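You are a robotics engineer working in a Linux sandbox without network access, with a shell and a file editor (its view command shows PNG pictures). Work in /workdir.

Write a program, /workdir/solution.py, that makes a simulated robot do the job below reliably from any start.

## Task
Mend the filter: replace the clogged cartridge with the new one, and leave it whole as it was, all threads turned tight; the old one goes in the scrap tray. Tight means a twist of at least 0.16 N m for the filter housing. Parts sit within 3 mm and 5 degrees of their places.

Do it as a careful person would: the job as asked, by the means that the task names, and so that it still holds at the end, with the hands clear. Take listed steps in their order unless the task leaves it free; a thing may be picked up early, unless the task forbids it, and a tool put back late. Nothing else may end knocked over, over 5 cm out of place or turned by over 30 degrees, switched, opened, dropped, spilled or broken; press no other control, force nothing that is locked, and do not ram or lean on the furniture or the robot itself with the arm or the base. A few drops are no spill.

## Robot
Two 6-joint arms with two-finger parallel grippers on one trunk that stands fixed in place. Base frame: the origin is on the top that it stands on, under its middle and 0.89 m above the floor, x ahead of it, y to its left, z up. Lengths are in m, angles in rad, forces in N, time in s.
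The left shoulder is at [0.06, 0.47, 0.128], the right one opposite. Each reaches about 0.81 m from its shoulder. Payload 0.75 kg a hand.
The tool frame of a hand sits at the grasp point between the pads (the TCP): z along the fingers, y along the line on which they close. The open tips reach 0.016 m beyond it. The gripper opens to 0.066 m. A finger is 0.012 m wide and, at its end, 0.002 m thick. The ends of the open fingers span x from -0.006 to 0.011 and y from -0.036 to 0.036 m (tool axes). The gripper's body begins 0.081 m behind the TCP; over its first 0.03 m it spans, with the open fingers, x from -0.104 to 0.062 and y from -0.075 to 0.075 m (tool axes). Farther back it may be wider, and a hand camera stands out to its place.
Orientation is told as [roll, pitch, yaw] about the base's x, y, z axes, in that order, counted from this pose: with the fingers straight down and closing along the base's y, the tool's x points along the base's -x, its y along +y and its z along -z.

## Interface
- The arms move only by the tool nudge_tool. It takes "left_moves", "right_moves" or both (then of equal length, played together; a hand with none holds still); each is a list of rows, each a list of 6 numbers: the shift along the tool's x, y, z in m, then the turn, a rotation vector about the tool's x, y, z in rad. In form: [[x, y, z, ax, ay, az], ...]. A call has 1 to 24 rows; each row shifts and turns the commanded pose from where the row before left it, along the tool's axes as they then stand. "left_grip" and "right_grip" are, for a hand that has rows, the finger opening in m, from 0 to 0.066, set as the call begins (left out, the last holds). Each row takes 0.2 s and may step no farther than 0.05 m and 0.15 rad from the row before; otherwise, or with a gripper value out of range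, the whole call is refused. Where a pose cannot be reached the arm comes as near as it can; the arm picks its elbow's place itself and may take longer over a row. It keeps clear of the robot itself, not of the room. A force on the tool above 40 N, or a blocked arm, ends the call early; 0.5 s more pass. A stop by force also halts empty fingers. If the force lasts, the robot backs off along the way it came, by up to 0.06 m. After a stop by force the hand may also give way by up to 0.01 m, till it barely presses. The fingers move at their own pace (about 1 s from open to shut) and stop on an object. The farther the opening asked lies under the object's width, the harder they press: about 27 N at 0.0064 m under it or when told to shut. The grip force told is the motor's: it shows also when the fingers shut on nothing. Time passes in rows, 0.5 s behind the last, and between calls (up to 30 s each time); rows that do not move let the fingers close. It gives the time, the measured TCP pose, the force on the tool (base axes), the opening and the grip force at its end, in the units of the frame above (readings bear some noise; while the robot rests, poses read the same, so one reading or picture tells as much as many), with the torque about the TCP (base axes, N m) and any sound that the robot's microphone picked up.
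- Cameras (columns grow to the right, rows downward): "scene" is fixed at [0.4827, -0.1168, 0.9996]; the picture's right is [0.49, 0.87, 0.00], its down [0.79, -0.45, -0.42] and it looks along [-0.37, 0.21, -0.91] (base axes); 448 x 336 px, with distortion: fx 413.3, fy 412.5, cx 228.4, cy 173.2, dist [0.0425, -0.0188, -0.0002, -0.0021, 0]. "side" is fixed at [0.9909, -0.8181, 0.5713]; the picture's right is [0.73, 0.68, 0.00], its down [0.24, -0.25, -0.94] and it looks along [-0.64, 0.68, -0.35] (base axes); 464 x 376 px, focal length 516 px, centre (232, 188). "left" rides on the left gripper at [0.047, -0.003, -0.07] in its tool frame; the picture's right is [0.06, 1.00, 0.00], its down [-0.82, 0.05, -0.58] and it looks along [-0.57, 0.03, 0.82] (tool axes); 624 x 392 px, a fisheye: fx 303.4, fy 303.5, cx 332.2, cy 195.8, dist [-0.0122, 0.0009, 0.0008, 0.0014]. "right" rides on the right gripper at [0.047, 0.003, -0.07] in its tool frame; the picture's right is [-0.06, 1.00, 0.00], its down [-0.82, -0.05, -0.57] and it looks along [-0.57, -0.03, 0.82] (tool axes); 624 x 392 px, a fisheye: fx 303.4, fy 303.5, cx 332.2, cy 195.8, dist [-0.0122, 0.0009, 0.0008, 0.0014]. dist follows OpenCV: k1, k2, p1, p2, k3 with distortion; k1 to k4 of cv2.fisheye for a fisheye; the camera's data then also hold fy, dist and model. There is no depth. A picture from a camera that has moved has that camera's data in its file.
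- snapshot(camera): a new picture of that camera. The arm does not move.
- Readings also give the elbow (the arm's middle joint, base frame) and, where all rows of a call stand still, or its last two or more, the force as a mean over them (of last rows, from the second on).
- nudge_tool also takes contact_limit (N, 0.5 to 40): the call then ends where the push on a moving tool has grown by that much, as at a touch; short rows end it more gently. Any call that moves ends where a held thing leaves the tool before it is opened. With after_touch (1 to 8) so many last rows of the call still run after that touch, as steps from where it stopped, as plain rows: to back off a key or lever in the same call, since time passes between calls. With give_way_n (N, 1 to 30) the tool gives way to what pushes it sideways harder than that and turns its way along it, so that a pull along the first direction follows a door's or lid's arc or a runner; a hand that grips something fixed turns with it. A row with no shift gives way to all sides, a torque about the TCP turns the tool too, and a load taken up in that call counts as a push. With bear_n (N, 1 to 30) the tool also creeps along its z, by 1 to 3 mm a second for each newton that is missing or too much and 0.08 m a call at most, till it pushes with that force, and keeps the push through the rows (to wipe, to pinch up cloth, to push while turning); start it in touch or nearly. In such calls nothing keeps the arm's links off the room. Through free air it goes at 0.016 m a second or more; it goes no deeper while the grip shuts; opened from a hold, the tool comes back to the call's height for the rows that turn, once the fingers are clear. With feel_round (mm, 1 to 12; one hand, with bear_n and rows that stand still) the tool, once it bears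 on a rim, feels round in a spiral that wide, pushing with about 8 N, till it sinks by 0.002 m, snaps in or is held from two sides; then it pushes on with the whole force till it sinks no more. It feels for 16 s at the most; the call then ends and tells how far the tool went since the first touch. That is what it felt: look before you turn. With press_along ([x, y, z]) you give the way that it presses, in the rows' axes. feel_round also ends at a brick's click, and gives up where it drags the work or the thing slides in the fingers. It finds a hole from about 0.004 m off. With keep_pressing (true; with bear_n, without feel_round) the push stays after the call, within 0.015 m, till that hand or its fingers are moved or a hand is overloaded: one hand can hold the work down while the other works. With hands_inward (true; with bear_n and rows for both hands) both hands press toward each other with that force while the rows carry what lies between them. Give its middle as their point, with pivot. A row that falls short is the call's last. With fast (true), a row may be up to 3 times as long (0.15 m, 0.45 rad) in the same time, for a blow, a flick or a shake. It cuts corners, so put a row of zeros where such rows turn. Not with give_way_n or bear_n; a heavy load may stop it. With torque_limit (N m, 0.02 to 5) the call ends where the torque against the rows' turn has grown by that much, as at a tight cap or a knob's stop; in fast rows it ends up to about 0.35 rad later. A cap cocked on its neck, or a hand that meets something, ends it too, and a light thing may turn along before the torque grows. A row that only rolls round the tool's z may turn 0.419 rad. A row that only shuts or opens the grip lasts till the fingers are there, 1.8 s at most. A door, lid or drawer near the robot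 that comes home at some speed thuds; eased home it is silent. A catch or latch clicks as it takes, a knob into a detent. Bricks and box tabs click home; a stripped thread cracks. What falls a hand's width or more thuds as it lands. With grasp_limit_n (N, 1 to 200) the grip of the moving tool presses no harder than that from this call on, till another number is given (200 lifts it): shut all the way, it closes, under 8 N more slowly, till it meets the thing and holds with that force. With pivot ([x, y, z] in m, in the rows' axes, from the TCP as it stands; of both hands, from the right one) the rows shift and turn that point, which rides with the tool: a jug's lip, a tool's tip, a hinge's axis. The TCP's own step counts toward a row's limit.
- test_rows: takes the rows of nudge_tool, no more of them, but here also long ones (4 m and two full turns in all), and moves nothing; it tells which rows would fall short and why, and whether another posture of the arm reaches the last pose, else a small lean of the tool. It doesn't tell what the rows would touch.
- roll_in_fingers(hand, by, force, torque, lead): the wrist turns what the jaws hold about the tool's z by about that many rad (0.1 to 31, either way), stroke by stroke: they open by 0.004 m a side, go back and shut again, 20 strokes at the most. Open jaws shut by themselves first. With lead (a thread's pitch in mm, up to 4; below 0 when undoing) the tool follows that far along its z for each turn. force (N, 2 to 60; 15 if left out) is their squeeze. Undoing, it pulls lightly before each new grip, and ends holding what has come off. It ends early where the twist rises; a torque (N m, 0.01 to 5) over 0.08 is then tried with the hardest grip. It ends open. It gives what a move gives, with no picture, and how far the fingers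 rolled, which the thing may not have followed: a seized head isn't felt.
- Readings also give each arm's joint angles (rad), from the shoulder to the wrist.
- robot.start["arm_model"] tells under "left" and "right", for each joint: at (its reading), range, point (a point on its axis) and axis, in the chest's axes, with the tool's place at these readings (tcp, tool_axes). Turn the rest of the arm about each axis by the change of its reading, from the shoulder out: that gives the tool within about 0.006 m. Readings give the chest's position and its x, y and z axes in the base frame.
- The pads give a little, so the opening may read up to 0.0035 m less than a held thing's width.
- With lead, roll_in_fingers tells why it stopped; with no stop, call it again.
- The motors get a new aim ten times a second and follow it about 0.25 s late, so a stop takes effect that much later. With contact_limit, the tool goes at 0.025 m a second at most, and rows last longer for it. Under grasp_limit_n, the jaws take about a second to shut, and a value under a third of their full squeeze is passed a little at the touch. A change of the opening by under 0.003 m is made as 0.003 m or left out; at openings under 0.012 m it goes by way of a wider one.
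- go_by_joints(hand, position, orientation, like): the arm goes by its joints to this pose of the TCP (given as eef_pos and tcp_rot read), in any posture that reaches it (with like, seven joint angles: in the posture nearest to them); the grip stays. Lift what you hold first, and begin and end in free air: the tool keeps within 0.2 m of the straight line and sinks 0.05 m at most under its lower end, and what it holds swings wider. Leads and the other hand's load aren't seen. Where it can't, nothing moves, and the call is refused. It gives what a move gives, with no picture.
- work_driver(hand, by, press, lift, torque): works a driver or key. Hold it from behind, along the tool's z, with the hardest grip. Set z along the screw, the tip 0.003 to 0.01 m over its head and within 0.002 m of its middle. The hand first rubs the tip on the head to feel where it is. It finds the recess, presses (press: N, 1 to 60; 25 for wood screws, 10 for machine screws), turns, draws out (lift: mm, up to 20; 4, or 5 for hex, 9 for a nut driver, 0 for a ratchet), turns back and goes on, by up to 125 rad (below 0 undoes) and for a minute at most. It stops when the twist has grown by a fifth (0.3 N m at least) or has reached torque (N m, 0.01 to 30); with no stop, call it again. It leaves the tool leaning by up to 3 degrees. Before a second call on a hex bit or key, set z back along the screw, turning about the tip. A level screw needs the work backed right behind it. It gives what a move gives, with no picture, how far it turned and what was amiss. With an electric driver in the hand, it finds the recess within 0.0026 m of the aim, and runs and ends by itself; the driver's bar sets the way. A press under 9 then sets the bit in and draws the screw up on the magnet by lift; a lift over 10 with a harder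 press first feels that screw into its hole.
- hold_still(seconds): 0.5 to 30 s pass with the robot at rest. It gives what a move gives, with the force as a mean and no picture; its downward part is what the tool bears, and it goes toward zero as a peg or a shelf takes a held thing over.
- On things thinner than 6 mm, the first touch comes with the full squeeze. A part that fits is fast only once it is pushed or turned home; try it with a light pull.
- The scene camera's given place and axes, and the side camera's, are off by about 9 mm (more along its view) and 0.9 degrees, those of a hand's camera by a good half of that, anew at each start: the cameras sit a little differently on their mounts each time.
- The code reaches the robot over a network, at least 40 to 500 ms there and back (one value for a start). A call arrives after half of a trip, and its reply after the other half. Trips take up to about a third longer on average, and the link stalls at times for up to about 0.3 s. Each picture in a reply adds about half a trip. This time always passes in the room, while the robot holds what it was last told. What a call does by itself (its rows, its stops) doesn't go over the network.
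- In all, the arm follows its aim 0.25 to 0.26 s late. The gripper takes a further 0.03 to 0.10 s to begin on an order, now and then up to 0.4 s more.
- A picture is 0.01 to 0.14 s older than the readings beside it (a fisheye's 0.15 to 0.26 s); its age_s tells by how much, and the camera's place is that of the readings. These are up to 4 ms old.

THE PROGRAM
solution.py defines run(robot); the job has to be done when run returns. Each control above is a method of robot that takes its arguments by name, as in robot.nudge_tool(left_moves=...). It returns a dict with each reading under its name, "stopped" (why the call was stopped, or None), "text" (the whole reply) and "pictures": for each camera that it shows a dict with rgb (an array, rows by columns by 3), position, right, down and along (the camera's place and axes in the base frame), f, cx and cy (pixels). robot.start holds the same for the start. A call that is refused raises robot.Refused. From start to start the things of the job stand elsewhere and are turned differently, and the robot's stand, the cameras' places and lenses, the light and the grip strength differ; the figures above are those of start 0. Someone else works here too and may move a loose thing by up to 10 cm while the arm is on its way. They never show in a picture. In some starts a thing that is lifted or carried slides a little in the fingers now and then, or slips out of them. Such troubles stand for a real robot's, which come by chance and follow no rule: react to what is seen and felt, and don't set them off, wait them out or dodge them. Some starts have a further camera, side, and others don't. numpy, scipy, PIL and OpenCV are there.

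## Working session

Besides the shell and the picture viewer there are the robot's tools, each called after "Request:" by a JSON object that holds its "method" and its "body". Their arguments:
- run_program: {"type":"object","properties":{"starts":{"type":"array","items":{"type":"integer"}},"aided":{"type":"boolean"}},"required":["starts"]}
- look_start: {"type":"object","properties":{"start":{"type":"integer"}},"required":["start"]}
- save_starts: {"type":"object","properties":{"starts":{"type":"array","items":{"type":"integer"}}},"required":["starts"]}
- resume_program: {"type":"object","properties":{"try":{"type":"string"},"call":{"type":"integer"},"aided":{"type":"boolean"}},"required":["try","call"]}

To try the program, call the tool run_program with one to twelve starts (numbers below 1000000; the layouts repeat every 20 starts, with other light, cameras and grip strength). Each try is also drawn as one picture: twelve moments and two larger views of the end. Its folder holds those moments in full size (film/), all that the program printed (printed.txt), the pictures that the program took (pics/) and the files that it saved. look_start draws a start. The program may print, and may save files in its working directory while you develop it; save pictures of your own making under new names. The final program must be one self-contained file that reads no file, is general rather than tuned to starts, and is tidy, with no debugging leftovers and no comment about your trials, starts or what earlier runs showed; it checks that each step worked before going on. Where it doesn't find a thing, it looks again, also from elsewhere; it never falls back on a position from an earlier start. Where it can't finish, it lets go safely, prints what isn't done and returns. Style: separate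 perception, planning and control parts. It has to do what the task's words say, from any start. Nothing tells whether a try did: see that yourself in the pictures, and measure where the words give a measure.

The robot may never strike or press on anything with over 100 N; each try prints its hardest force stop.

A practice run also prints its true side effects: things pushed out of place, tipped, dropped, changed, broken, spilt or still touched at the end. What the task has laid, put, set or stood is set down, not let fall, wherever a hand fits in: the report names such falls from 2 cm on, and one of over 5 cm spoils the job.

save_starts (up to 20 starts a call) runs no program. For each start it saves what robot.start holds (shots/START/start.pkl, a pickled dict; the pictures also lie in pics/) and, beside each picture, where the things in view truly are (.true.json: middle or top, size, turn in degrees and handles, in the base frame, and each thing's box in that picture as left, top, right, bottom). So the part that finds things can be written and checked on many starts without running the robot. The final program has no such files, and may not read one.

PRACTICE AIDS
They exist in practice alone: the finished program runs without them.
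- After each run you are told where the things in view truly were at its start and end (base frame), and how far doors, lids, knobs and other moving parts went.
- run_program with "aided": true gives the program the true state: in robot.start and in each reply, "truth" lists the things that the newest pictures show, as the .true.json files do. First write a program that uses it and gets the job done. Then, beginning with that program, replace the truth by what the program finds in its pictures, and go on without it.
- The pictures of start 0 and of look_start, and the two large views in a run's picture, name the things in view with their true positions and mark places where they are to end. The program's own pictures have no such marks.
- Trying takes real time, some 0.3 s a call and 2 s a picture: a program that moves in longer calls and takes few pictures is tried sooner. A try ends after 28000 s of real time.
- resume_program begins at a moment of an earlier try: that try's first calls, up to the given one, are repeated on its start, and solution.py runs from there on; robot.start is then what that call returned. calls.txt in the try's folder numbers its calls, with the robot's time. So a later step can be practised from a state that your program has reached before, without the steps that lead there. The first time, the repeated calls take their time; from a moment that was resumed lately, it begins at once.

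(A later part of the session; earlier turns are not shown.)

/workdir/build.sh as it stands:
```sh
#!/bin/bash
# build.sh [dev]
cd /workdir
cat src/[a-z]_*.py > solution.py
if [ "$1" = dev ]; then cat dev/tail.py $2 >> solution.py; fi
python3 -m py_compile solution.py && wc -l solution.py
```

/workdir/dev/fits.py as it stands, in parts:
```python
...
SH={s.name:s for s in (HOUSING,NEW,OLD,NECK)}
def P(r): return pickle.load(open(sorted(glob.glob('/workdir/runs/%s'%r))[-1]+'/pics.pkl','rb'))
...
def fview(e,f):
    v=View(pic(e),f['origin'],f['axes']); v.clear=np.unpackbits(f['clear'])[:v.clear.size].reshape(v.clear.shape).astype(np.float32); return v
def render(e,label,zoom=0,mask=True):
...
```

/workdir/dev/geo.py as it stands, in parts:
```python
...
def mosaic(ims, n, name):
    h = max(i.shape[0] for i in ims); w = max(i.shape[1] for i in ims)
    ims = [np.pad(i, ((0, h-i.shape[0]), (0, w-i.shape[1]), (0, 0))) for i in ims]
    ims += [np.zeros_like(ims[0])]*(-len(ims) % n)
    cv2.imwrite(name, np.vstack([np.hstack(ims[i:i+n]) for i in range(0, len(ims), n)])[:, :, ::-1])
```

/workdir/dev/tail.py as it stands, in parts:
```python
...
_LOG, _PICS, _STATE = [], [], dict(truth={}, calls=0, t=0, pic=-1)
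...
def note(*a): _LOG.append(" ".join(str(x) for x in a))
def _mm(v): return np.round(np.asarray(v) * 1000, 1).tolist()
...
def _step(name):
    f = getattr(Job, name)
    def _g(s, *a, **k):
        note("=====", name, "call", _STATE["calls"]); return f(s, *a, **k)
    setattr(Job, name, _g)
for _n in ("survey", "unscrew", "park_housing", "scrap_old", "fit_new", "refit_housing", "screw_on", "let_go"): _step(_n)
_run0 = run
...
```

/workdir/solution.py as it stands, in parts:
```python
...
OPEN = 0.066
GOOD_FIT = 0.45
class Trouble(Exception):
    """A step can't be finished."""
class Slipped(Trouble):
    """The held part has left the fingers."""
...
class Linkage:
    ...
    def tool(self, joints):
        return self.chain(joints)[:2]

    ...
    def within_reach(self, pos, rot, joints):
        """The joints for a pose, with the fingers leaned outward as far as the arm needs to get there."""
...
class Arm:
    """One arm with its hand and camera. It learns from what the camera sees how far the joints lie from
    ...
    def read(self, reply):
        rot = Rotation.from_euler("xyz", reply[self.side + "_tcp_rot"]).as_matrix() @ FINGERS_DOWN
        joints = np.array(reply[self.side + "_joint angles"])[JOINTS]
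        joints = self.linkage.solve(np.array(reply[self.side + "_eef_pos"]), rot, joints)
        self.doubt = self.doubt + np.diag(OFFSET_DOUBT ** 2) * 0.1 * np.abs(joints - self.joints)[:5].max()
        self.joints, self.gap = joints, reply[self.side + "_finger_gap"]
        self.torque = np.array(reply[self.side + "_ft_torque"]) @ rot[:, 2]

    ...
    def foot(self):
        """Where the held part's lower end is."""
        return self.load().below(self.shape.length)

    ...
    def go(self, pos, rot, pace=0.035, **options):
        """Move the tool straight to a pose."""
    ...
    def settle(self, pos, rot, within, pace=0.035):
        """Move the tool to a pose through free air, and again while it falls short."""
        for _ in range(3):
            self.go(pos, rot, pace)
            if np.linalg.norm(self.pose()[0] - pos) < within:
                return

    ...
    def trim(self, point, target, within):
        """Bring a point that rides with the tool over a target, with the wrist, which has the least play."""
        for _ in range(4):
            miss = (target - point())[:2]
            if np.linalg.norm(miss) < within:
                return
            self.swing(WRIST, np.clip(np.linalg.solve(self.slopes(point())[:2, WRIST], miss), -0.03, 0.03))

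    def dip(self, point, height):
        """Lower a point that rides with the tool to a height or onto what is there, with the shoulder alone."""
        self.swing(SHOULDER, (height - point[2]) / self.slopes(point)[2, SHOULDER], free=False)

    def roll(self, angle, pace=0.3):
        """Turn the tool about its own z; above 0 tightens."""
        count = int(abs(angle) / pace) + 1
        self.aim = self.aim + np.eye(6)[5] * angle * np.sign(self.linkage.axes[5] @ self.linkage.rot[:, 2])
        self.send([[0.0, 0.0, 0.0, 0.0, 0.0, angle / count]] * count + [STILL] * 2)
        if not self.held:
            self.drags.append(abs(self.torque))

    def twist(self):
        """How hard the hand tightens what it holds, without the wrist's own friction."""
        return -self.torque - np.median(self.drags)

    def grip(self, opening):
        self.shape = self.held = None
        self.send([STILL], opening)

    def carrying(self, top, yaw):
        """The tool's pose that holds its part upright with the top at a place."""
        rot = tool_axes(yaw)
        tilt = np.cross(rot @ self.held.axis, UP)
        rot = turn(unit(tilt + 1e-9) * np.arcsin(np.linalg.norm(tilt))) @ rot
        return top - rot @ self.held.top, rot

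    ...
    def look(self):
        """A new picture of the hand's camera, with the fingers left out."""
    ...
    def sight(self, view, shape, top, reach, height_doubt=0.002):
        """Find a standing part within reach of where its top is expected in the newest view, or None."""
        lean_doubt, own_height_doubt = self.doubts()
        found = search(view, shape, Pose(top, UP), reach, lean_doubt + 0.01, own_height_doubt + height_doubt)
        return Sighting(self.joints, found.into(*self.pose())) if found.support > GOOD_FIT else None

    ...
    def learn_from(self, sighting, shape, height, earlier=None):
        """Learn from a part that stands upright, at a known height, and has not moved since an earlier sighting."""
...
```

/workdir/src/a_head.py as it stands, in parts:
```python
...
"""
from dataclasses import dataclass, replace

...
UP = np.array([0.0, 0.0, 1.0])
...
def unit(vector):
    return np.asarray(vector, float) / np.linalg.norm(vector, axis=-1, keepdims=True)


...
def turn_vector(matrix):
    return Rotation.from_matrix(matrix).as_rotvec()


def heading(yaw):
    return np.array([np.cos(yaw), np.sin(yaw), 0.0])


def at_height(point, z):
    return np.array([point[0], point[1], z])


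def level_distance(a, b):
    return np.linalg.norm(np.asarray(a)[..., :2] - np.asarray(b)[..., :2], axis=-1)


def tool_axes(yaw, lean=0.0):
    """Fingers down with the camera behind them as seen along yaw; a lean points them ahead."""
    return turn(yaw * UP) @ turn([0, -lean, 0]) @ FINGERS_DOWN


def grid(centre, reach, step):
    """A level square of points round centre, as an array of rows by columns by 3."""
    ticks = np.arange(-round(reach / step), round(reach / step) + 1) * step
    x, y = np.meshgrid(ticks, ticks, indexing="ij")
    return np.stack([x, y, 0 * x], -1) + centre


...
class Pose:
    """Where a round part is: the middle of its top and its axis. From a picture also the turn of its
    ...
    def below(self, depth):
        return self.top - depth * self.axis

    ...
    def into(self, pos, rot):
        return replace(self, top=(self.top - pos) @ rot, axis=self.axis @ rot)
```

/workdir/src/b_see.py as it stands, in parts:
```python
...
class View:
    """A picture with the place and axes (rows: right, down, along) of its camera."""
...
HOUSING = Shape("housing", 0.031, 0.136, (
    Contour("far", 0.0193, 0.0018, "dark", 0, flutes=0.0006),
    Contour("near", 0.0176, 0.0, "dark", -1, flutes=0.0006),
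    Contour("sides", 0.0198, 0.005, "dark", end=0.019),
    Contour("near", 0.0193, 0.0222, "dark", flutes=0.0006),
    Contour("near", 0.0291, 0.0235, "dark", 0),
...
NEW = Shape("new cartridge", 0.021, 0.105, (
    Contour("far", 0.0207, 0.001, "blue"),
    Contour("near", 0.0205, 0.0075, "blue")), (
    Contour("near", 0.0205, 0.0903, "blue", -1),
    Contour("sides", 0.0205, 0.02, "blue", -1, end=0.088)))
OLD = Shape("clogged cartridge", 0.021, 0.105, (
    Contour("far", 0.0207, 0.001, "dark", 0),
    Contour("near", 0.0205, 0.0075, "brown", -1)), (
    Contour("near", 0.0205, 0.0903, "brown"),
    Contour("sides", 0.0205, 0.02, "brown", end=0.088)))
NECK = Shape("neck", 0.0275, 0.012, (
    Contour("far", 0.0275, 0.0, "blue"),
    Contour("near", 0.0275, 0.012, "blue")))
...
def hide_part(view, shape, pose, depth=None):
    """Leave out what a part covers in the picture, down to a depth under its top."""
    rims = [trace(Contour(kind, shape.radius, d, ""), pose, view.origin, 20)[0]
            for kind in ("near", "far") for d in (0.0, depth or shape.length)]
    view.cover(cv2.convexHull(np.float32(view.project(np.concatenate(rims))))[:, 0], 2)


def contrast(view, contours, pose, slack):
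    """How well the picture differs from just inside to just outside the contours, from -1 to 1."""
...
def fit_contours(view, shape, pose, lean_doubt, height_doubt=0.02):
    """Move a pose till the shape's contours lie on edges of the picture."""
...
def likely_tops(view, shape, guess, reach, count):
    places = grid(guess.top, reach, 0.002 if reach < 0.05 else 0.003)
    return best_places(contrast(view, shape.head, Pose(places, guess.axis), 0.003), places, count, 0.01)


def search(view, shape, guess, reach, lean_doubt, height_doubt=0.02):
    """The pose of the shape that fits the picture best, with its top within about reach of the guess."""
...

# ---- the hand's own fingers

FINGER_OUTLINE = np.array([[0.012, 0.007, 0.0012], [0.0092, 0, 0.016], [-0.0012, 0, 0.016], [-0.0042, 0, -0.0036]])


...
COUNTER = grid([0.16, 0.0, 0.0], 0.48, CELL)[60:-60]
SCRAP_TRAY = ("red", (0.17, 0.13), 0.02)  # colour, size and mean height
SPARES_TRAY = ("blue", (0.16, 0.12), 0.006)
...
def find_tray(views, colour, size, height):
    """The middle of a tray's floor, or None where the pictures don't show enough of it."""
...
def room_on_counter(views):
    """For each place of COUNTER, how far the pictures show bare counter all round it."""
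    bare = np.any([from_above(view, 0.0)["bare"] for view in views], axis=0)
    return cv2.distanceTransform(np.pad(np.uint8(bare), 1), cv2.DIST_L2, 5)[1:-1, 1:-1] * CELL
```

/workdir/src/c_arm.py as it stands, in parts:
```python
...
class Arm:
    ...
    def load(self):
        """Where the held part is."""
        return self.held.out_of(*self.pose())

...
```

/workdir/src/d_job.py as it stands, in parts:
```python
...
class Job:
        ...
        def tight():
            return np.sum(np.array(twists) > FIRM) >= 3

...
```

```bash
cd /workdir; for s in 1 2 3 4 5 6 7 8 9 10 12; do echo "== $s"; grep "r0.008" runs/019_start$s/trace.txt | sed 's/.*fit \(....\).* sup \([0-9.]*\) .* d \(\[[^]]*\]\) ax \(\[[^]]*\]\).*tilt \([0-9]*\).*/\1 \2 \3 \4 t\5/' | tr '\n' ';'; echo; sed -n '/===== refit/,/===== screw/p' runs/019_start$s/trace.txt | grep -E "dip|r0.008" | tail -2 | sed 's/.*T \[/T [/; s/.*foot/foot/'; done
```

```text
== 1
hous 0.63 [-0.7, 0.6, 1.7] [-1.2  1. ] t1;clog 0.76 [0.3, -0.1, 0.0] [0.1 1.3] t1;new  0.75 [-0.3, -1.2, 0.6] [-1.1 -1.8] t1;new  0.81 [-0.0, 0.0, -0.1] [-0.  -0.1] t1;new  0.86 [-0.0, -0.0, 0.0] [-1.   0.2] t1;hous 0.63 [0.1, 0.0, -1.4] [ 0.7 -0.7] t1;hous 0.76 [-0.0, 0.2, 0.3] [-0. -0.] t0;
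T [0.14, 0.035, 0.118] tilt 0 yaw 42.0 err [-1.1, 4.9, -1.3]
foot [135.2, 40.2, 33.0] Fz 8.4 Tz 0.17  
== 2
hous 0.81 [0.3, 0.8, 0.5] [0.5 0.9] t1;clog 0.73 [0.2, 0.2, 0.6] [0.3 0.3] t1;new  0.68 [-0.1, -0.8, -0.1] [0.2 0.2] t1;new  0.74 [0.0, -0.0, 0.0] [-0.2  0.4] t1;new  0.77 [-0.0, 0.0, 0.0] [-0.2 -0.6] t0;hous 0.79 [0.2, 0.3, 0.0] [ 0.1 -0.6] t1;hous 0.80 [-0.0, -0.1, 0.0] [ 0.7 -0.6] t1;
T [0.209, 0.02, 0.114] tilt 1 yaw 3.0 err [10.0, -5.7, -0.1]
foot [220.5, 10.7, 38.4] Fz 7.5 Tz -0.03  
== 3
hous 0.74 [-0.3, 0.7, 0.6] [0.1 0.9] t1;clog 0.62 [0.2, 0.7, -0.2] [0.2 0.3] t0;new  0.75 [0.1, 0.2, -0.2] [-0.1  0. ] t0;new  0.74 [-0.0, 0.1, -0.0] [-0.1  0.3] t1;new  0.72 [-0.0, 0.0, -0.0] [-0.4 -0.5] t0;new  0.77 [0.0, -0.1, 0.0] [-0.6 -0.8] t1;hous 0.75 [-0.8, 1.2, 1.1] [-0.3 -0.5] t0;hous 0.68 [0.0, -0.1, -0.2] [0.3 0. ] t0;
T [0.258, 0.0, 0.116] tilt 0 yaw 39.0 err [3.9, 6.0, 1.4]
foot [258.7, 9.1, 35.3] Fz 2.7 Tz -0.06  
== 4
hous 0.78 [-0.2, 0.6, -0.3] [-0.2 -0.2] t0;clog 0.75 [-0.2, -1.2, -0.1] [-1.2  0.3] t1;new  0.69 [0.1, -0.2, 0.9] [ 1.4 -0.3] t2;new  0.70 [-0.1, 0.0, 0.0] [-0.1  0.2] t2;new  0.70 [-0.0, 0.0, 0.0] [-0.1  1.2] t2;new  0.72 [-0.0, 0.0, -0.1] [-0.1  1.3] t2;hous 0.83 [-0.3, 0.5, 1.0] [-0.3 -0.7] t1;hous 0.79 [-0.1, -0.1, -0.0] [ 0.1 -0.1] t0;
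T [0.158, 0.026, 0.115] tilt 0 yaw 45.0 err [-20.1, -9.5, -0.1]
foot [138.7, 19.8, 34.5] Fz 8.4 Tz 0.00  
== 5
hous 0.70 [0.1, 0.4, 0.6] [0.2 1.4] t1;clog 0.81 [0.3, -0.3, 1.3] [0.3 0.9] t1;new  0.65 [0.1, 0.1, -0.1] [-0.3 -0.3] t1;new  0.72 [0.0, -0.0, -0.0] [0.2 0.3] t2;new  0.74 [0.1, 0.0, -0.0] [-0. -0.] t2;new  0.75 [0.0, -0.0, 0.0] [-0.1  0.2] t2;hous 0.62 [-0.5, 0.6, 0.7] [-0.2 -0.7] t1;hous 0.75 [0.1, -0.2, -0.2] [-0.  -0.3] t0;
T [0.204, 0.023, 0.116] tilt 0 yaw 0.0 err [0.1, -2.7, 0.5]
foot [203.9, 20.7, 36.1] Fz 7.6 Tz -0.04  
== 6
hous 0.67 [0.7, -0.5, 0.5] [0.2 0.3] t0;clog 0.81 [0.4, -1.1, -0.3] [-0.7  0.3] t0;new  0.70 [0.2, 0.3, -0.2] [ 0.2 -0.9] t0;new  0.78 [0.0, -0.0, 0.1] [-0.2 -0. ] t1;new  0.77 [0.0, 0.0, -0.1] [-0.4 -0.1] t1;new  0.75 [-0.0, 0.0, 0.1] [-0.1 -0.5] t0;hous 0.67 [-0.0, 0.4, -0.2] [ 0.2 -0.1] t0;hous 0.85 [-0.1, 0.1, 0.4] [-0.   0.1] t0;
T [0.188, 0.034, 0.121] tilt 0 yaw 17.0 err [-6.0, -7.1, -1.6]
foot [182.5, 29.5, 33.0] Fz 3.8 Tz -0.03  
== 7
hous 0.73 [-0.6, -0.3, 1.4] [-0.5  0.4] t0;clog 0.77 [0.1, 2.4, 0.8] [-0.6 -0.8] t1;new  0.71 [0.4, 0.3, -0.3] [ 0.9 -0.3] t0;new  0.76 [-0.0, -0.0, 0.0] [-0.4 -0.4] t1;new  0.72 [-0.0, -0.0, -0.0] [-1.3  1.1] t1;new  0.75 [0.0, -0.0, 0.0] [-1.   1.2] t1;hous 0.79 [-0.9, -0.9, 1.5] [-0.3  0.4] t0;hous 0.85 [0.1, -0.1, 0.2] [-0.1 -0.1] t0;
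T [0.192, -0.014, 0.118] tilt 0 yaw -138.0 err [-11.0, 4.8, 0.3]
foot [181.6, -12.0, 34.9] Fz 7.2 Tz 0.00  
== 8
hous 0.81 [0.0, 0.5, 0.2] [0.1 0.4] t0;clog 0.72 [-0.1, 0.2, 1.1] [-1.3  1.9] t2;new  0.66 [-0.1, 0.1, -0.2] [-0.7 -1.7] t1;new  0.73 [-0.0, -0.0, 0.0] [0.1 0.6] t1;new  0.73 [0.0, -0.0, -0.0] [-0.7 -0.5] t1;new  0.72 [-0.0, 0.0, 0.0] [-0.7 -0.9] t0;hous 0.76 [-0.0, 0.9, 0.4] [ 0.1 -0.3] t0;hous 0.77 [-0.1, 0.0, 0.1] [-0.4  0.1] t0;
T [0.256, 0.017, 0.117] tilt 0 yaw 36.0 err [11.7, 5.5, 1.3]
foot [268.6, 18.3, 37.6] Fz 6.8 Tz 0.12  
== 9
hous 0.71 [-0.3, -0.7, 0.1] [-0.4  0.4] t0;clog 0.64 [0.3, -0.1, -0.9] [-0.5 -0.4] t0;new  0.66 [-0.0, 1.5, -2.6] [ 0.2 -1.1] t2;new  0.69 [-0.0, 0.0, 0.1] [ 0.1 -0.1] t2;new  0.69 [0.0, -0.0, -0.1] [-0.4  1. ] t1;new  0.70 [-0.0, 0.0, -0.0] [-0.5  0.9] t1;hous 0.68 [-0.5, -1.3, 0.4] [-0.1  0.3] t1;hous 0.79 [0.1, 0.1, -0.1] [0.5 0.2] t1;
T [0.147, -0.003, 0.114] tilt 1 yaw -143.0 err [-6.0, 4.0, 0.7]
foot [141.6, -0.3, 35.6] Fz 5.1 Tz 0.07  
== 10
hous 0.79 [-0.3, -0.2, 0.7] [-0.4 -0.1] t0;clog 0.83 [0.1, 0.6, 2.7] [ 0.2 -0.7] t0;new  0.71 [-0.0, 0.1, 1.2] [-0.4  0.2] t1;new  0.72 [0.1, -0.0, -0.1] [ 0.1 -0.3] t1;new  0.72 [-0.0, -0.0, 0.0] [-0.1  1.1] t1;new  0.72 [0.0, -0.0, -0.0] [-0.2  1.4] t1;hous 0.80 [-0.7, -0.8, 0.3] [-0.5  0.5] t1;hous 0.78 [0.0, -0.1, 0.3] [-0.1  0. ] t0;
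T [0.197, -0.012, 0.117] tilt 0 yaw -134.0 err [-0.8, -0.6, 1.3]
foot [196.0, -13.6, 35.0] Fz 11.4 Tz -0.05  
== 12
hous 0.78 [0.5, -0.1, 0.7] [0.1 1.5] t1;clog 0.68 [0.2, -0.8, -0.1] [-0.1  1.8] t2;new  0.66 [0.1, 0.5, -0.8] [-0.1 -0.6] t1;new  0.72 [0.0, -0.0, -0.0] [0.  0.2] t0;new  0.73 [0.0, -0.1, 0.0] [ 0.7 -0.7] t1;new  0.74 [-0.0, 0.0, -0.0] [ 0.1 -0.1] t0;hous 0.78 [-0.4, 1.0, 1.5] [-0.3  0.1] t0;hous 0.80 [0.0, -0.2, -0.3] [-0.2  0.2] t0;
T [0.161, 0.026, 0.117] tilt 0 yaw 16.0 err [-4.6, -6.0, 1.4]
foot [156.3, 15.9, 38.2] Fz 8.5 Tz -0.09  
```

```bash
cd /workdir; cat > dev/traytest.py <<'E'
import sys; sys.path.insert(0,'/workdir/dev')
from fits import *
ims=[]
for d in sorted(glob.glob('/workdir/runs/019_*')):
    ps=pickle.load(open(d+'/pics.pkl','rb')); T=ps[0]['truth']['scrap tray']['centre']; out=[]
    for i,e in enumerate(ps):
        for f in e['fits']:
            if f['shape'].startswith('clog') and f['pose'][0][2]<0.16 and np.linalg.norm(f['pose'][0][:2]-T[:2])<0.08:
                v=fview(e,f); p=Pose(*f['pose']); hide_part(v,OLD,p)
                err=p.below(.0525)-e['truth']['clogged cartridge']['centre']
                t=find_tray([v],*SCRAP_TRAY); out.append(None if t is None else ((t-err-T)[:2]*1000).round().tolist())
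                if e['held']: ims.append(render(e,d[-7:]))
    print(d[-7:],out)
mosaic(ims[:9],3,'/workdir/v/m.png')
E
python3 dev/traytest.py
```

```text
_start1 [[5.0, -16.0], [1.0, -4.0]]
start10 [[-4.0, 28.0], None]
start11 []
start12 [None, [1.0, -9.0]]
_start2 [None, [3.0, -5.0]]
_start3 [None, [2.0, -9.0]]
_start4 [None, [-1.0, -5.0]]
_start5 [None, [4.0, -6.0]]
_start6 [None, [6.0, -9.0]]
_start7 [[-1.0, 7.0], [-1.0, 6.0]]
_start8 [[2.0, 2.0], [2.0, -2.0]]
_start9 [[0.0, -6.0], [4.0, 7.0]]
```

View /workdir/v/m.png

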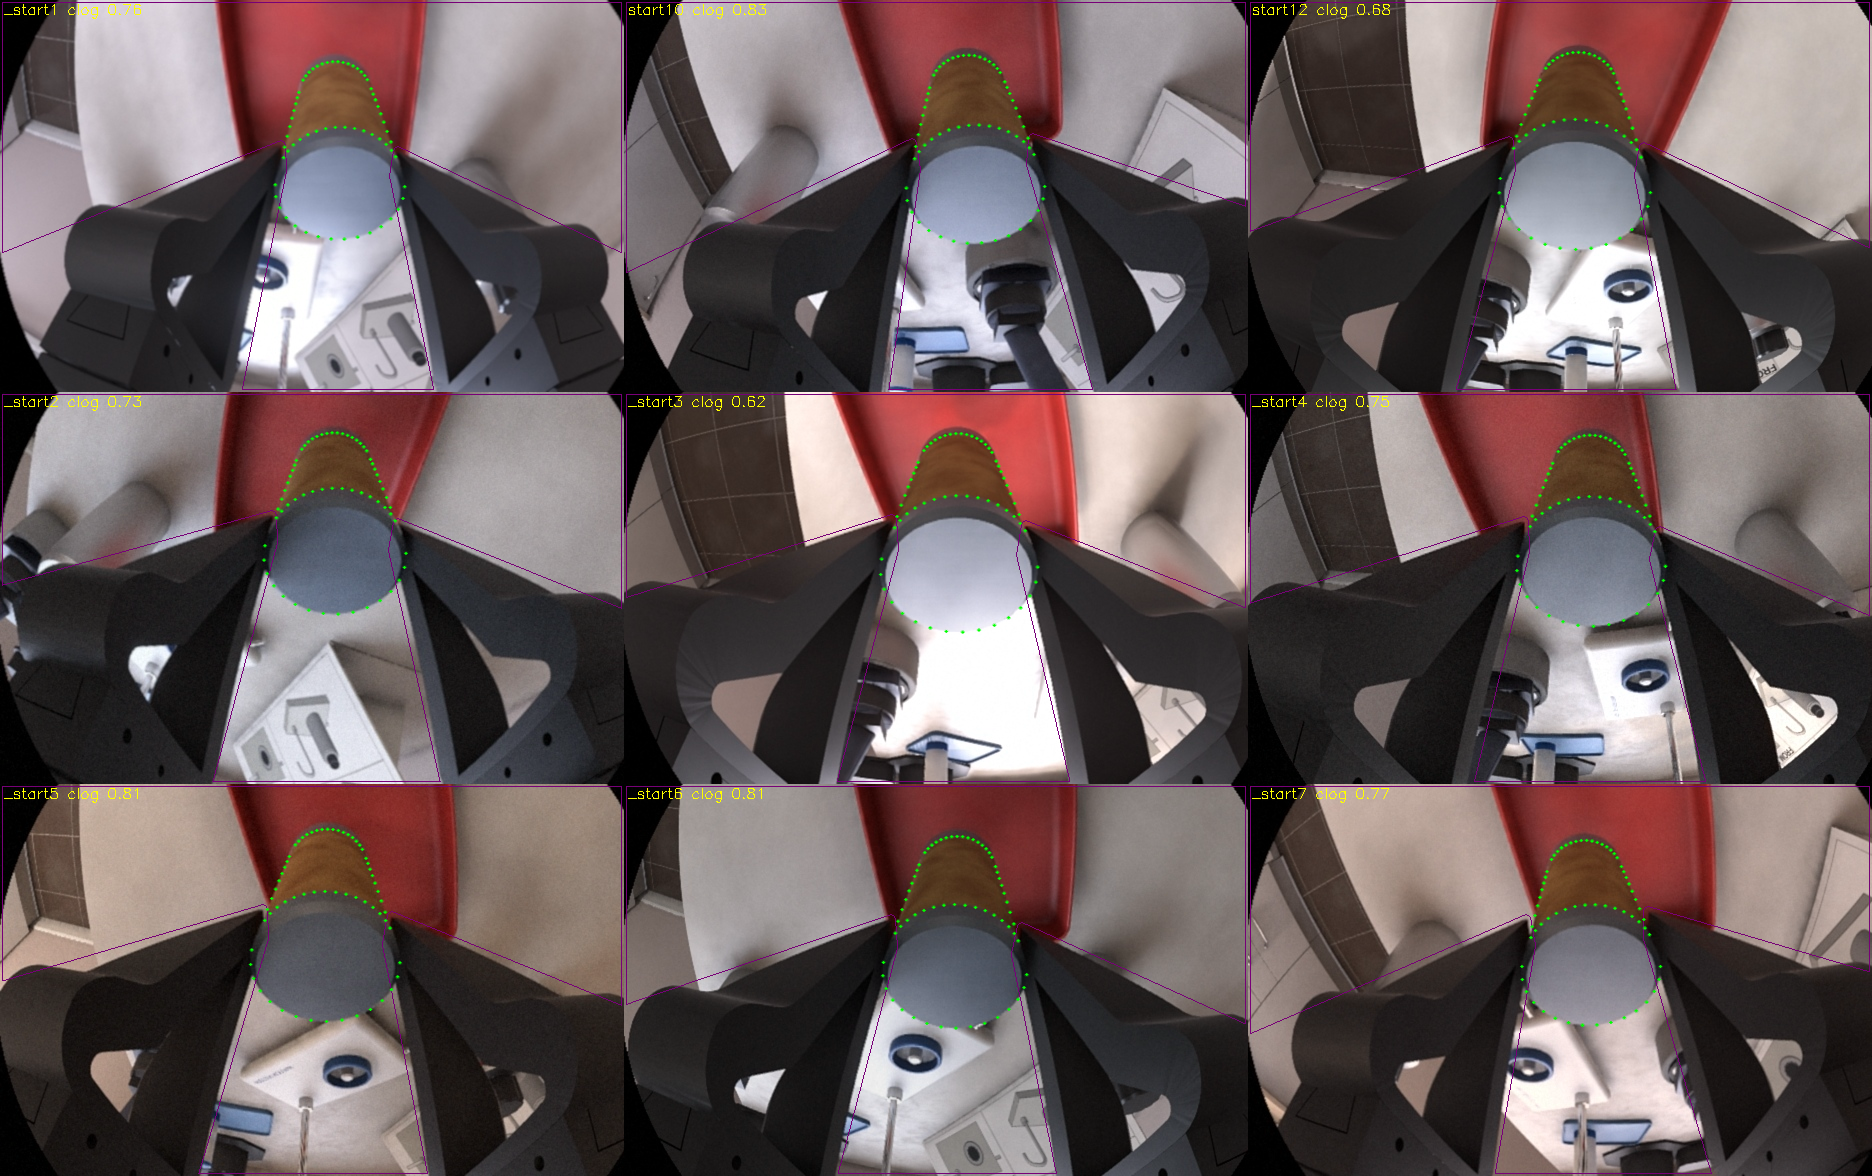

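```bash
cd /workdir; cp -r src dev/src_019; rm src/d_job.py; cat > src/d_handle.py <<'E'


# ============================================= planning: handling one part

PLATE_HEIGHT = 0.025
RIM_HEIGHT = 0.037
TRAY_FLOOR = 0.004
SPOUT_HEIGHT = 0.196
TRAVEL_HEIGHT = 0.25
TRUNK_ROOM = 0.125
VIEWPOINTS = ((-0.035, 0), (-0.11, 0), (-0.05, 0.08), (-0.05, -0.08), (0.04, 0))  # ahead and aside
VIEWPOINTS_PAST_LOAD = ((-0.045, 0.09), (-0.045, -0.09), (-0.12, 0.09), (-0.12, -0.09))


class Part:
    """What is known of a standing part: its pose, whether it surely stands upright with its top at that
    height, and an arm's last sighting of it there."""

    def __init__(self, shape, top):
        self.shape = shape
        self.move_to(top)

    def move_to(self, top, sure=True):
        self.top, self.axis, self.sure, self.sightings = np.array(top), UP, sure, {}


def observe(arm, part, reach, view=None):
    """Look for a part near where it was; tell whether it was found."""
    height, earlier = part.top[2] if part.sure else None, part.sightings.get(arm.side)
    guess = arm.place(earlier, height).top if earlier else part.top
    sighting = arm.sight(view or arm.look(), part.shape, guess, reach, 0.002 if part.sure else 0.015)
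    if sighting:
        if part.sure:
            arm.learn_from(sighting, part.shape, height, earlier)
        pose = arm.place(sighting, height)
        part.top, part.axis, part.sightings = pose.top, UP if part.sure else pose.axis, {arm.side: sighting}
    return bool(sighting)


def travel(arm, pos, rot):
    """Go to a pose over the tops of all things."""
    start, axes = arm.pose()
    if level_distance(start, pos) > 0.03 and start[2] < TRAVEL_HEIGHT - 0.02:
        arm.go(at_height(start, TRAVEL_HEIGHT), axes)
    arm.go(pos, rot)


def rest(arm):
    travel(arm, np.array([0.3, -0.42 * arm.inward, 0.33]), tool_axes(0))


def show_fingertips(arm, place):
    """Show the hand's camera its fingertips against the counter, from more sides if need be."""
    for back, yaw in ((0.04, 1.9), (0.04, 1.3), (0.12, 2.1), (0.12, 1.5), (0.04, 0.7), (0.12, 0.9)):
        if arm.seating >= 0.8:
            return
        over = place - back * heading(arm.linkage.bearing(place))
        travel(arm, at_height(over, TRAVEL_HEIGHT), tool_axes(yaw * arm.inward))
        arm.look()


def spot(arm, part, yaw):
    """Find a part from above, past what the hand holds; where it isn't where it was, look all round."""
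    around, level = part.top, arm.foot()[2] if arm.held else TRAVEL_HEIGHT
    for ahead, aside in VIEWPOINTS_PAST_LOAD if arm.held else VIEWPOINTS:
        over = at_height(around + ahead * heading(yaw) + aside * heading(yaw - arm.inward * np.pi / 2), level)
        if aside and level_distance(over, np.zeros(3)) < TRUNK_ROOM:
            continue
        if arm.held:
            carry(arm, over)
            view = check_load(arm)
        else:
            travel(arm, over, tool_axes(yaw))
            view = arm.look()
        if observe(arm, part, 0.04, view) or observe(arm, part, 0.14, view):
            return view
    raise Trouble(f"the {part.shape.name} can't be found")


def centre(arm, part, rot):
    """Bring the open fingers round the top of a part."""
    if np.linalg.norm(arm.pose()[0] - part.top) > 0.0025 or np.linalg.norm(arm.pose()[1] - rot) > 0.02:
        arm.settle(part.top, rot, 0.0025, 0.02)
    arm.trim(lambda: arm.pose()[0], part.top, 0.001)


def straddle(arm, part, yaw, lean):
    """Go down on a part, looking on the way; tell whether it is between the fingers."""
    arm.go(part.top - 0.04 * tool_axes(yaw, 0.4)[:, 2], tool_axes(yaw, lean))
    if not observe(arm, part, 0.025):
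        return False
    for _ in range(3):
        centre(arm, part, tool_axes(yaw, lean))
        if not observe(arm, part, 0.015):
            return False
        if level_distance(arm.pose()[0], part.top) < 0.0015 and abs(arm.pose()[0][2] - part.top[2]) < 0.003:
            break
    return True


def reach_for(arm, part, lean=0.0, yaw=None):
    """Find a part and get it between the fingers, turned to a yaw or else away from the shoulder."""
    def facing():
        return arm.linkage.bearing(part.top) if yaw is None else yaw
    if level_distance(arm.pose()[0], part.top) > 0.03 or not part.sightings:
        spot(arm, part, facing())
    if not straddle(arm, part, facing(), lean):
        part.sightings = {}
        raise Trouble(f"the {part.shape.name} is lost from view as the hand comes near")


def take(arm, part):
    """Shut the fingers on the part between them."""
    held = Pose(part.top, part.axis).into(*arm.pose())
    arm.grip(0)
    arm.shape, arm.held = part.shape, Pose(held.top * [1, 0, 1], unit(held.axis * [1, 0, 1]))
    if not 0.034 < arm.gap < 0.045:
        raise Slipped(f"the fingers have missed the {part.shape.name}")


def comes_free(arm):
    """Pull the held part up a little; tell whether it follows."""
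    pos, rot = arm.pose()
    arm.go(pos + 0.02 * UP, rot, 0.01, free=False)
    return arm.pose()[0][2] > pos[2] + 0.012


def check_load(arm):
    """See how the held part sits in the fingers, and return the view past it."""
    view = arm.look()
    found = search(view, arm.shape, arm.load(), 0.008, 0.03, 0.004)
    if found.support < 0.6:
        found = max(found, search_in_fingers(view, arm.shape, *arm.pose()), key=lambda pose: pose.support)
    if found.support > GOOD_FIT:
        arm.held = found.into(*arm.pose())
    hide_part(view, arm.shape, arm.load())
    return view


def carry(arm, place, within=0.02, pace=0.035):
    """Hold the part upright with its lower end at a place."""
    arm.settle(*arm.carrying(place + arm.shape.length * UP, arm.linkage.bearing(place)), within, pace)


def lower(arm, place, pace=0.005):
    """Take the held part's lower end down to a place, or onto what is in the way; tell how far over it it is."""
    arm.go(*arm.carrying(place + arm.shape.length * UP, arm.linkage.bearing(place)), pace, free=False)
    return arm.foot()[2] - place[2]


def release(arm):
    arm.grip(OPEN)
    pos, rot = arm.pose()
    arm.go(pos + 0.04 * UP, rot, 0.02)


def set_down(arm, part, place):
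    """Stand the held part on a place, and draw the hand back."""
    carry(arm, at_height(place, arm.foot()[2]))
    carry(arm, place + 0.04 * UP)
    check_load(arm)
    carry(arm, place + 0.012 * UP, 0.004, 0.015)
    if lower(arm, at_height(arm.foot(), place[2] - 0.005)) > 0.013:
        raise Trouble(f"the {part.shape.name} doesn't come to stand")
    part.move_to(at_height(arm.foot(), place[2] + part.shape.length))
    release(arm)
    if not observe(arm, part, 0.02):
        spot(arm, part, arm.linkage.bearing(part.top))


def let_go(arm, part):
    """Lower what the hand still holds till it stands, open the fingers and note where the part is to be sought."""
    while arm.gap > 0.03 and arm.foot()[2] > -0.005 and lower(arm, arm.foot() - 0.012 * UP) < 0.006:
        pass
    stayed = level_distance(arm.pose()[0], part.top) < 0.05
    part.move_to(at_height(arm.pose()[0], part.top[2] if stayed else part.shape.length + 0.015), sure=False)
    release(arm)


def needed_lean(arm, pos):
    """How far the fingers have to lean outward to get to a place."""
    bearing = arm.linkage.bearing(pos)
    joints = arm.linkage.within_reach(pos, tool_axes(bearing), arm.joints)
    return np.arcsin(arm.linkage.tool(joints)[1][:, 2] @ heading(bearing))
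E
cat > src/e_job.py <<'E'


# ========================================= planning: the steps of the job

THREAD_RISE = 0.009
STROKE = 2.1
SNUG, FIRM = 0.1, 0.22  # twists on the housing, in N m
OVER_CARTRIDGE = PLATE_HEIGHT + NEW.length + 0.02
ATTEMPTS = 6


class Job:
    """The main arm, on the scrap tray's side, does all but fit the new cartridge; that is the helper's."""

    def __init__(self, robot):
        self.robot = robot
        self.arms = [Arm(robot, side) for side in ("left", "right")]
        self.parts, self.tight = {}, None

    def attempt(self, step):
        """Do a step, afresh after each trouble; return the last trouble, or None once it has worked."""
        for _ in range(ATTEMPTS):
            try:
                return step()
            except (Trouble, self.robot.Refused) as trouble:
                last = trouble
                self.free_hands()
        return last

    def free_hands(self):
        for arm in self.arms:
            try:
                if arm.held:
                    let_go(arm, self.parts[arm.shape])
                arm.grip(OPEN)
                pos, rot = arm.pose()
                arm.go(at_height(pos, max(pos[2], TRAVEL_HEIGHT)), rot)
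            except (Trouble, self.robot.Refused):
                arm.grip(OPEN)

    # ---- finding the things

    def overview(self, camera="scene"):
        return View(self.robot.snapshot(camera=camera)["pictures"][camera])

    def overviews(self):
        """Pictures of the counter, from ever more places."""
        for camera in ("scene", "side"):
            if camera in self.robot.start["pictures"]:
                yield self.overview(camera)
        for arm in self.arms:
            travel(arm, np.array([0.24, -0.26 * arm.inward, 0.33]), tool_axes(2.4 * arm.inward))
            view = arm.look()
            rest(arm)
            yield view

    def survey(self):
        for arm in self.arms:
            rest(arm)
        self.views = []
        for view in self.overviews():
            self.views.append(view)
            self.scrap_tray, spares = (find_tray(self.views, *tray) for tray in (SCRAP_TRAY, SPARES_TRAY))
            if self.scrap_tray is not None and spares is not None:
                self.main, self.helper = self.arms if self.scrap_tray[1] > spares[1] else self.arms[::-1]
                self.parts[NEW] = Part(NEW, at_height(spares, TRAY_FLOOR + NEW.length))
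                return self.find_housing()
        raise Trouble("the trays can't be found")

    def find_housing(self):
        """Try the places before the trunk that look most like the knob, with the hand's camera."""
        arm, middle = self.main, np.array([0.25, 0.0, PLATE_HEIGHT + HOUSING.length])
        for top in likely_tops(self.views[0], HOUSING, Pose(middle, UP), 0.15, 3):
            housing = self.parts[HOUSING] = Part(HOUSING, top)
            show_fingertips(arm, top)
            with suppress(Trouble):
                spot(arm, housing, arm.linkage.bearing(top))
                return
        raise Trouble("the housing can't be found")

    def parking_place(self):
        """Bare counter for the housing, near the filter and in easy reach."""
        away = level_distance(COUNTER, self.neck.top)
        span = level_distance(COUNTER, self.main.linkage.shoulder)
        usable = ((away > 0.125) & (level_distance(COUNTER, np.zeros(3)) > 0.15) & (span > 0.17) & (span < 0.48)
                  & (COUNTER[..., 0] > 0.05) & (COUNTER[..., 0] < 0.34))
        score = np.where(usable, np.minimum(room_on_counter(self.views), 0.07) - 0.03 * away, -1)
        if score.max() < 0.03:
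            raise Trouble("there is no room to stand the housing")
        return COUNTER.reshape(-1, 3)[np.argmax(score)]

    # ---- working the thread

    def stroke_yaw(self, direction):
        """The yaw at which a stroke begins that tightens (direction 1) or undoes (-1)."""
        return (self.main.inward + direction) * STROKE / 2

    def stroke(self, direction, work):
        """Grip the knob, work it, go back with open fingers and look."""
        arm, housing = self.main, self.parts[HOUSING]
        centre(arm, housing, tool_axes(self.stroke_yaw(direction)))
        take(arm, housing)
        before = arm.pose()[1]
        work()
        arm.grip(0.06)
        arm.roll(-turn_vector(before.T @ arm.pose()[1])[2], 0.4)
        housing.move_to(housing.top, sure=False)
        if not observe(arm, housing, 0.015):
            release(arm)
            reach_for(arm, housing, yaw=self.stroke_yaw(direction))

    def rise(self):
        """How far the housing's top lies over where it was when tight."""
        return self.parts[HOUSING].top[2] - self.main.place(self.tight).top[2]

    def unscrew(self):
        """Undo the housing till it rises no more."""
        arm, housing = self.main, self.parts[HOUSING]
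        reach_for(arm, housing, yaw=self.stroke_yaw(-1))
        self.tight, rises = self.tight or housing.sightings[arm.side], [-np.inf] * 2
        for _ in range(16):
            self.stroke(-1, lambda: arm.roll(-STROKE))
            rises.append(self.rise())
            if rises[-1] > THREAD_RISE - 0.0025 and rises[-1] - rises[-3] < 0.0012:
                self.neck = Part(NECK, at_height(housing.top, RIM_HEIGHT))
                self.parts[OLD] = Part(OLD, at_height(housing.top, PLATE_HEIGHT + OLD.length))
                housing.move_to(at_height(housing.top, PLATE_HEIGHT + HOUSING.length + THREAD_RISE))
                return release(arm)
        raise Trouble("the housing doesn't come loose")

    def screw_on(self):
        """Do the housing up, in short turns once it resists, till it twice takes a firm twist."""
        arm, housing, twists = self.main, self.parts[HOUSING], [0.0]

        def wind():
            left = STROKE
            while left > 0 and min(twists[-2:]) < FIRM:
                step = 0.07 if max(twists[-3:]) > SNUG else 0.3
                arm.roll(step, 0.16)
                twists.append(arm.twist())
                left -= step
        reach_for(arm, housing, yaw=self.stroke_yaw(1))
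        for _ in range(14):
            self.stroke(1, wind)
            if min(twists[-2:]) >= FIRM and self.rise() < 0.003:
                release(arm)
                return rest(arm)
        raise Trouble("the housing doesn't come tight")

    # ---- moving the parts

    def take_housing(self):
        arm, housing = self.main, self.parts[HOUSING]
        reach_for(arm, housing, max(0.2, needed_lean(arm, self.neck.top + (NEW.length + HOUSING.length + 0.01) * UP)))
        take(arm, housing)

    def lift_housing(self):
        for height in (0.07, 0.11, OVER_CARTRIDGE):
            carry(self.main, at_height(self.parts[HOUSING].top, height), pace=0.02)

    def park_housing(self):
        place = self.parking_place()
        self.take_housing()
        if not comes_free(self.main):
            self.free_hands()
            self.unscrew()
            raise Trouble("the thread still holds the housing")
        self.lift_housing()
        set_down(self.main, self.parts[HOUSING], place)

    def scrap_old(self):
        arm, old = self.main, self.parts[OLD]
        reach_for(arm, old, max(0.1, needed_lean(arm, old.top + 0.04 * UP)))
        if old.sure:
            self.neck.move_to(at_height(old.top, RIM_HEIGHT))
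        take(arm, old)
        carry(arm, at_height(old.top, RIM_HEIGHT + 0.02), pace=0.01)
        carry(arm, at_height(old.top, HOUSING.length + 0.02))
        self.hover_over_scrap_tray()
        set_down(arm, old, at_height(self.scrap_tray, TRAY_FLOOR))
        rest(arm)
        tray = find_tray([self.overview()], *SCRAP_TRAY)
        if tray is not None and level_distance(tray, old.top) > 0.07:
            self.scrap_tray, old.sure = tray, False
            raise Trouble("the clogged cartridge isn't in the scrap tray")

    def hover_over_scrap_tray(self):
        """Carry the load over the scrap tray, as it stands now."""
        arm, level = self.main, self.main.foot()[2]
        for aside in (0.0, 0.0, 0.1, 0.0, 0.16, 0.0):
            carry(arm, at_height(self.scrap_tray + [aside, 0, 0], level))
            tray = find_tray([check_load(arm), self.overview()], *SCRAP_TRAY)
            if tray is not None:
                self.scrap_tray = tray
                if level_distance(tray, arm.foot()) < 0.04:
                    return
        raise Trouble("the scrap tray can't be found")

    def fit_new(self):
        arm, new, neck = self.helper, self.parts[NEW], self.neck
        show_fingertips(arm, new.top)
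        reach_for(arm, new, max(0.1, needed_lean(arm, neck.top + (NEW.length + 0.02) * UP)),
                  0.0 if level_distance(new.top, arm.linkage.shoulder) < 0.35 else None)
        take(arm, new)
        arm.go(arm.pose()[0] + (SPOUT_HEIGHT + 0.025 - arm.foot()[2]) * UP, arm.pose()[1])
        spot(arm, neck, arm.linkage.bearing(neck.top))
        carry(arm, at_height(neck.top, SPOUT_HEIGHT + 0.025))
        carry(arm, neck.top + 0.07 * UP)
        observe(arm, neck, 0.02, check_load(arm))
        if not any(self.enter_neck() for _ in range(4)):
            carry(arm, at_height(neck.top, SPOUT_HEIGHT + 0.025))
            set_down(arm, new, new.top - NEW.length * UP)
            raise Trouble("the new cartridge doesn't go into the neck")
        new.move_to(at_height(neck.top, PLATE_HEIGHT + NEW.length), sure=False)
        release(arm)
        if not observe(arm, new, 0.02):
            spot(arm, new, arm.linkage.bearing(new.top))
        if new.top[2] > PLATE_HEIGHT + NEW.length + 0.006 or level_distance(new.top, neck.top) > 0.01:
            raise Trouble("the new cartridge doesn't sit in the neck")
        new.move_to(at_height(new.top, PLATE_HEIGHT + NEW.length))
        rest(arm)

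    def enter_neck(self):
        """Aim the held cartridge at the neck by sight and lower it; tell whether it went in."""
        arm, neck = self.helper, self.neck

        def landing():
            return arm.landing(arm.foot(), RIM_HEIGHT - 0.002)
        carry(arm, neck.top + 0.012 * UP, 0.004, 0.02)
        for _ in range(3):
            observe(arm, neck, 0.015, check_load(arm))
            if level_distance(landing(), neck.top) < 0.0006:
                break
            arm.trim(landing, neck.top, 0.0004)
        arm.dip(arm.foot(), RIM_HEIGHT - 0.008)
        return lower(arm, at_height(neck.top, PLATE_HEIGHT - 0.006), 0.004) < RIM_HEIGHT - PLATE_HEIGHT

    def refit_housing(self):
        arm, housing, new, neck = self.main, self.parts[HOUSING], self.parts[NEW], self.neck
        self.take_housing()
        self.lift_housing()
        view = spot(arm, new, arm.linkage.bearing(new.top))
        neck.move_to(at_height(new.top, RIM_HEIGHT))
        hide_part(view, NEW, Pose(new.top, UP), NEW.length - 0.012)
        observe(arm, neck, 0.004, view)
        for height in (OVER_CARTRIDGE, OVER_CARTRIDGE - 0.012):
            carry(arm, at_height(neck.top, height), 0.004, 0.02)
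            arm.trim(arm.foot, neck.top, 0.0015)
        if lower(arm, at_height(neck.top, new.top[2] - 0.015)) > 0.009:
            carry(arm, at_height(neck.top, OVER_CARTRIDGE))
            set_down(arm, housing, self.parking_place())
            raise Trouble("the housing doesn't go over the cartridge")
        for height in (0.075, RIM_HEIGHT + 0.012):
            carry(arm, at_height(neck.top, height), 0.004, 0.02)
            arm.trim(arm.foot, neck.top, 0.002)
        check_load(arm)
        arm.trim(lambda: arm.landing(arm.foot(), RIM_HEIGHT), neck.top, 0.0005)
        arm.dip(arm.foot(), RIM_HEIGHT - 0.01)
        housing.move_to(at_height(neck.top, arm.load().top[2]), sure=False)
        release(arm)
        reach_for(arm, housing, yaw=self.stroke_yaw(1))
        if self.rise() > THREAD_RISE + 0.0025 or level_distance(housing.top, neck.top) > 0.03:
            raise Trouble("the housing doesn't seat on the neck")


def run(robot):
    job = Job(robot)
    steps = [(job.survey, "find the filter and the trays"),
             (job.unscrew, "unscrew the housing"),
             (job.park_housing, "take the housing off"),
             (job.scrap_old, "put the clogged cartridge in the scrap tray"),
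             (job.fit_new, "fit the new cartridge"),
             (job.refit_housing, "put the housing back"),
             (job.screw_on, "turn the housing tight")]
    for done, (step, _) in enumerate(steps):
        trouble = job.attempt(step)
        if trouble:
            print(f"Stopped: {trouble}. Not done: {'; '.join(name for _, name in steps[done:])}.")
            return
    print("The filter has its new cartridge and is tight; the old one is in the scrap tray.")
E
python3 - <<'E'
p='src/a_head.py'; s=open(p).read()
s=s.replace("from dataclasses import","from contextlib import suppress\nfrom dataclasses import")
open(p,'w').write(s)
p='src/b_see.py'; s=open(p).read()
s=s.replace('''

# ---- the hand's own fingers
''','''

def search_in_fingers(view, shape, pos, rot):
    """The pose that fits best for a part that has slid or tipped between the fingers of a tool at (pos, rot)."""
    tops = grid([0.0, 0.0, 0.0], 0.014, 0.001).reshape(-1, 3)[:, [0, 2, 1]] @ rot.T + pos
    guesses = []
    for tilt in np.arange(-0.7, 0.71, 0.05):
        axis = rot @ [np.sin(tilt), 0, -np.cos(tilt)]
        scores = contrast(view, shape.contours, Pose(tops, axis), 0.001)
        guesses.append(Pose(tops[np.argmax(scores)], axis, support=scores.max()))
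    guesses.sort(key=lambda guess: -guess.support)
    return max((fit_contours(view, shape, guess, 0.04, 0.004) for guess in guesses[:6]), key=lambda fit: fit.support)


# ---- the hand's own fingers
''')
open(p,'w').write(s)
p='dev/tail.py'; s=open(p).read()
s=s.replace('''"screw_on", "let_go"): _step(_n)''','''"screw_on"): _step(_n)
_free0 = Job.free_hands
def _free(s):
    note("!!!!! TROUBLE", sys.exc_info()[1]); print("trouble at call", _STATE["calls"], sys.exc_info()[1]); return _free0(s)
Job.free_hands = _free
_tray0 = find_tray
def find_tray(views, colour, *a):
    t = _tray0(views, colour, *a); T = _STATE["truth"].get("scrap tray" if colour == "red" else "blue saucer tray")
    note("   tray", colour, len(views), None if t is None else _mm(t), T and T["centre"]); return t
_sif0 = search_in_fingers
def search_in_fingers(view, shape, pos, rot):
    f = _sif0(view, shape, pos, rot); note(f"   in fingers sup {f.support:.2f} top", _mm(f.top), "ax", np.round(np.degrees(f.axis[:2]), 1)); return f''')
open(p,'w').write(s)
E
cat > dev/t1.py <<'E'
import sys; sys.path.insert(0,'/workdir/dev')
from fits import *
for r in ('019_start11','019_start1','019_start9'):
  for i,e in enumerate(P(r)):
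    for f in e['fits']:
        if f['reach']==0.008:
            t=time.time(); p=search_in_fingers(fview(e,f),SH[f['shape']],*e['tool'])
            print(r,i,f['shape'],'%.2f %.2f'%(f['pose'][3],p.support),(p.top-f['pose'][0])*1000,np.degrees(p.axis[:2]).round(1),'%.1fs'%(time.time()-t))
E
python3 dev/t1.py; ./build.sh dev; python3 -m pyflakes solution.py | head
```

```text
019_start11 20 housing 0.27 0.69 [2.9129 5.5284 1.8586] [15.8 15.6] 0.6s
019_start1 19 housing 0.63 0.45 [-0.5784  1.1517 -0.9313] [-4.8  6.3] 0.6s
019_start1 24 clogged cartridge 0.76 0.68 [-0.0159 -0.008  -0.0174] [-0.1  1.2] 0.4s
019_start1 33 new cartridge 0.75 0.67 [-0.0435  0.0494 -0.0776] [-1.1 -1.8] 0.4s
019_start1 34 new cartridge 0.81 0.72 [-0.0056 -0.0476  0.0479] [-0.1 -0.1] 0.4s
019_start1 35 new cartridge 0.86 0.74 [ 0.0303 -0.031   0.0033] [-1.   0.2] 0.3s
019_start1 42 housing 0.63 0.58 [ 0.0579  0.3923 -0.2715] [0.3 0.8] 0.6s
019_start1 43 housing 0.76 0.75 [-0.0135  0.0478  0.0801] [-0.1  0.1] 0.6s
019_start9 23 housing 0.71 0.70 [-0.0124 -0.0142  0.032 ] [-0.5  0.4] 0.6s
019_start9 28 clogged cartridge 0.64 0.59 [-0.007   0.0261 -0.0673] [-0.6 -0.4] 0.4s
019_start9 36 new cartridge 0.66 0.67 [-0.0064  0.06    0.1149] [ 0.2 -1. ] 0.4s
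019_start9 37 new cartridge 0.69 0.69 [-0.028   0.0505  0.0619] [ 0.1 -0.1] 0.4s
019_start9 38 new cartridge 0.69 0.67 [-0.0403  0.0329  0.0227] [-0.6  1.1] 0.4s
019_start9 39 new cartridge 0.70 0.67 [ 0.013  -0.0252 -0.0546] [-0.5  1. ] 0.4s
019_start9 48 housing 0.68 0.69 [-0.0182 -0.0133  0.0211] [-0.1  0.3] 0.6s
019_start9 49 housing 0.79 0.79 [-0.0153 -0.0014  0.0003] [0.5 0.2] 0.7s
1243 solution.py
python3.13: No module named pyflakes
```

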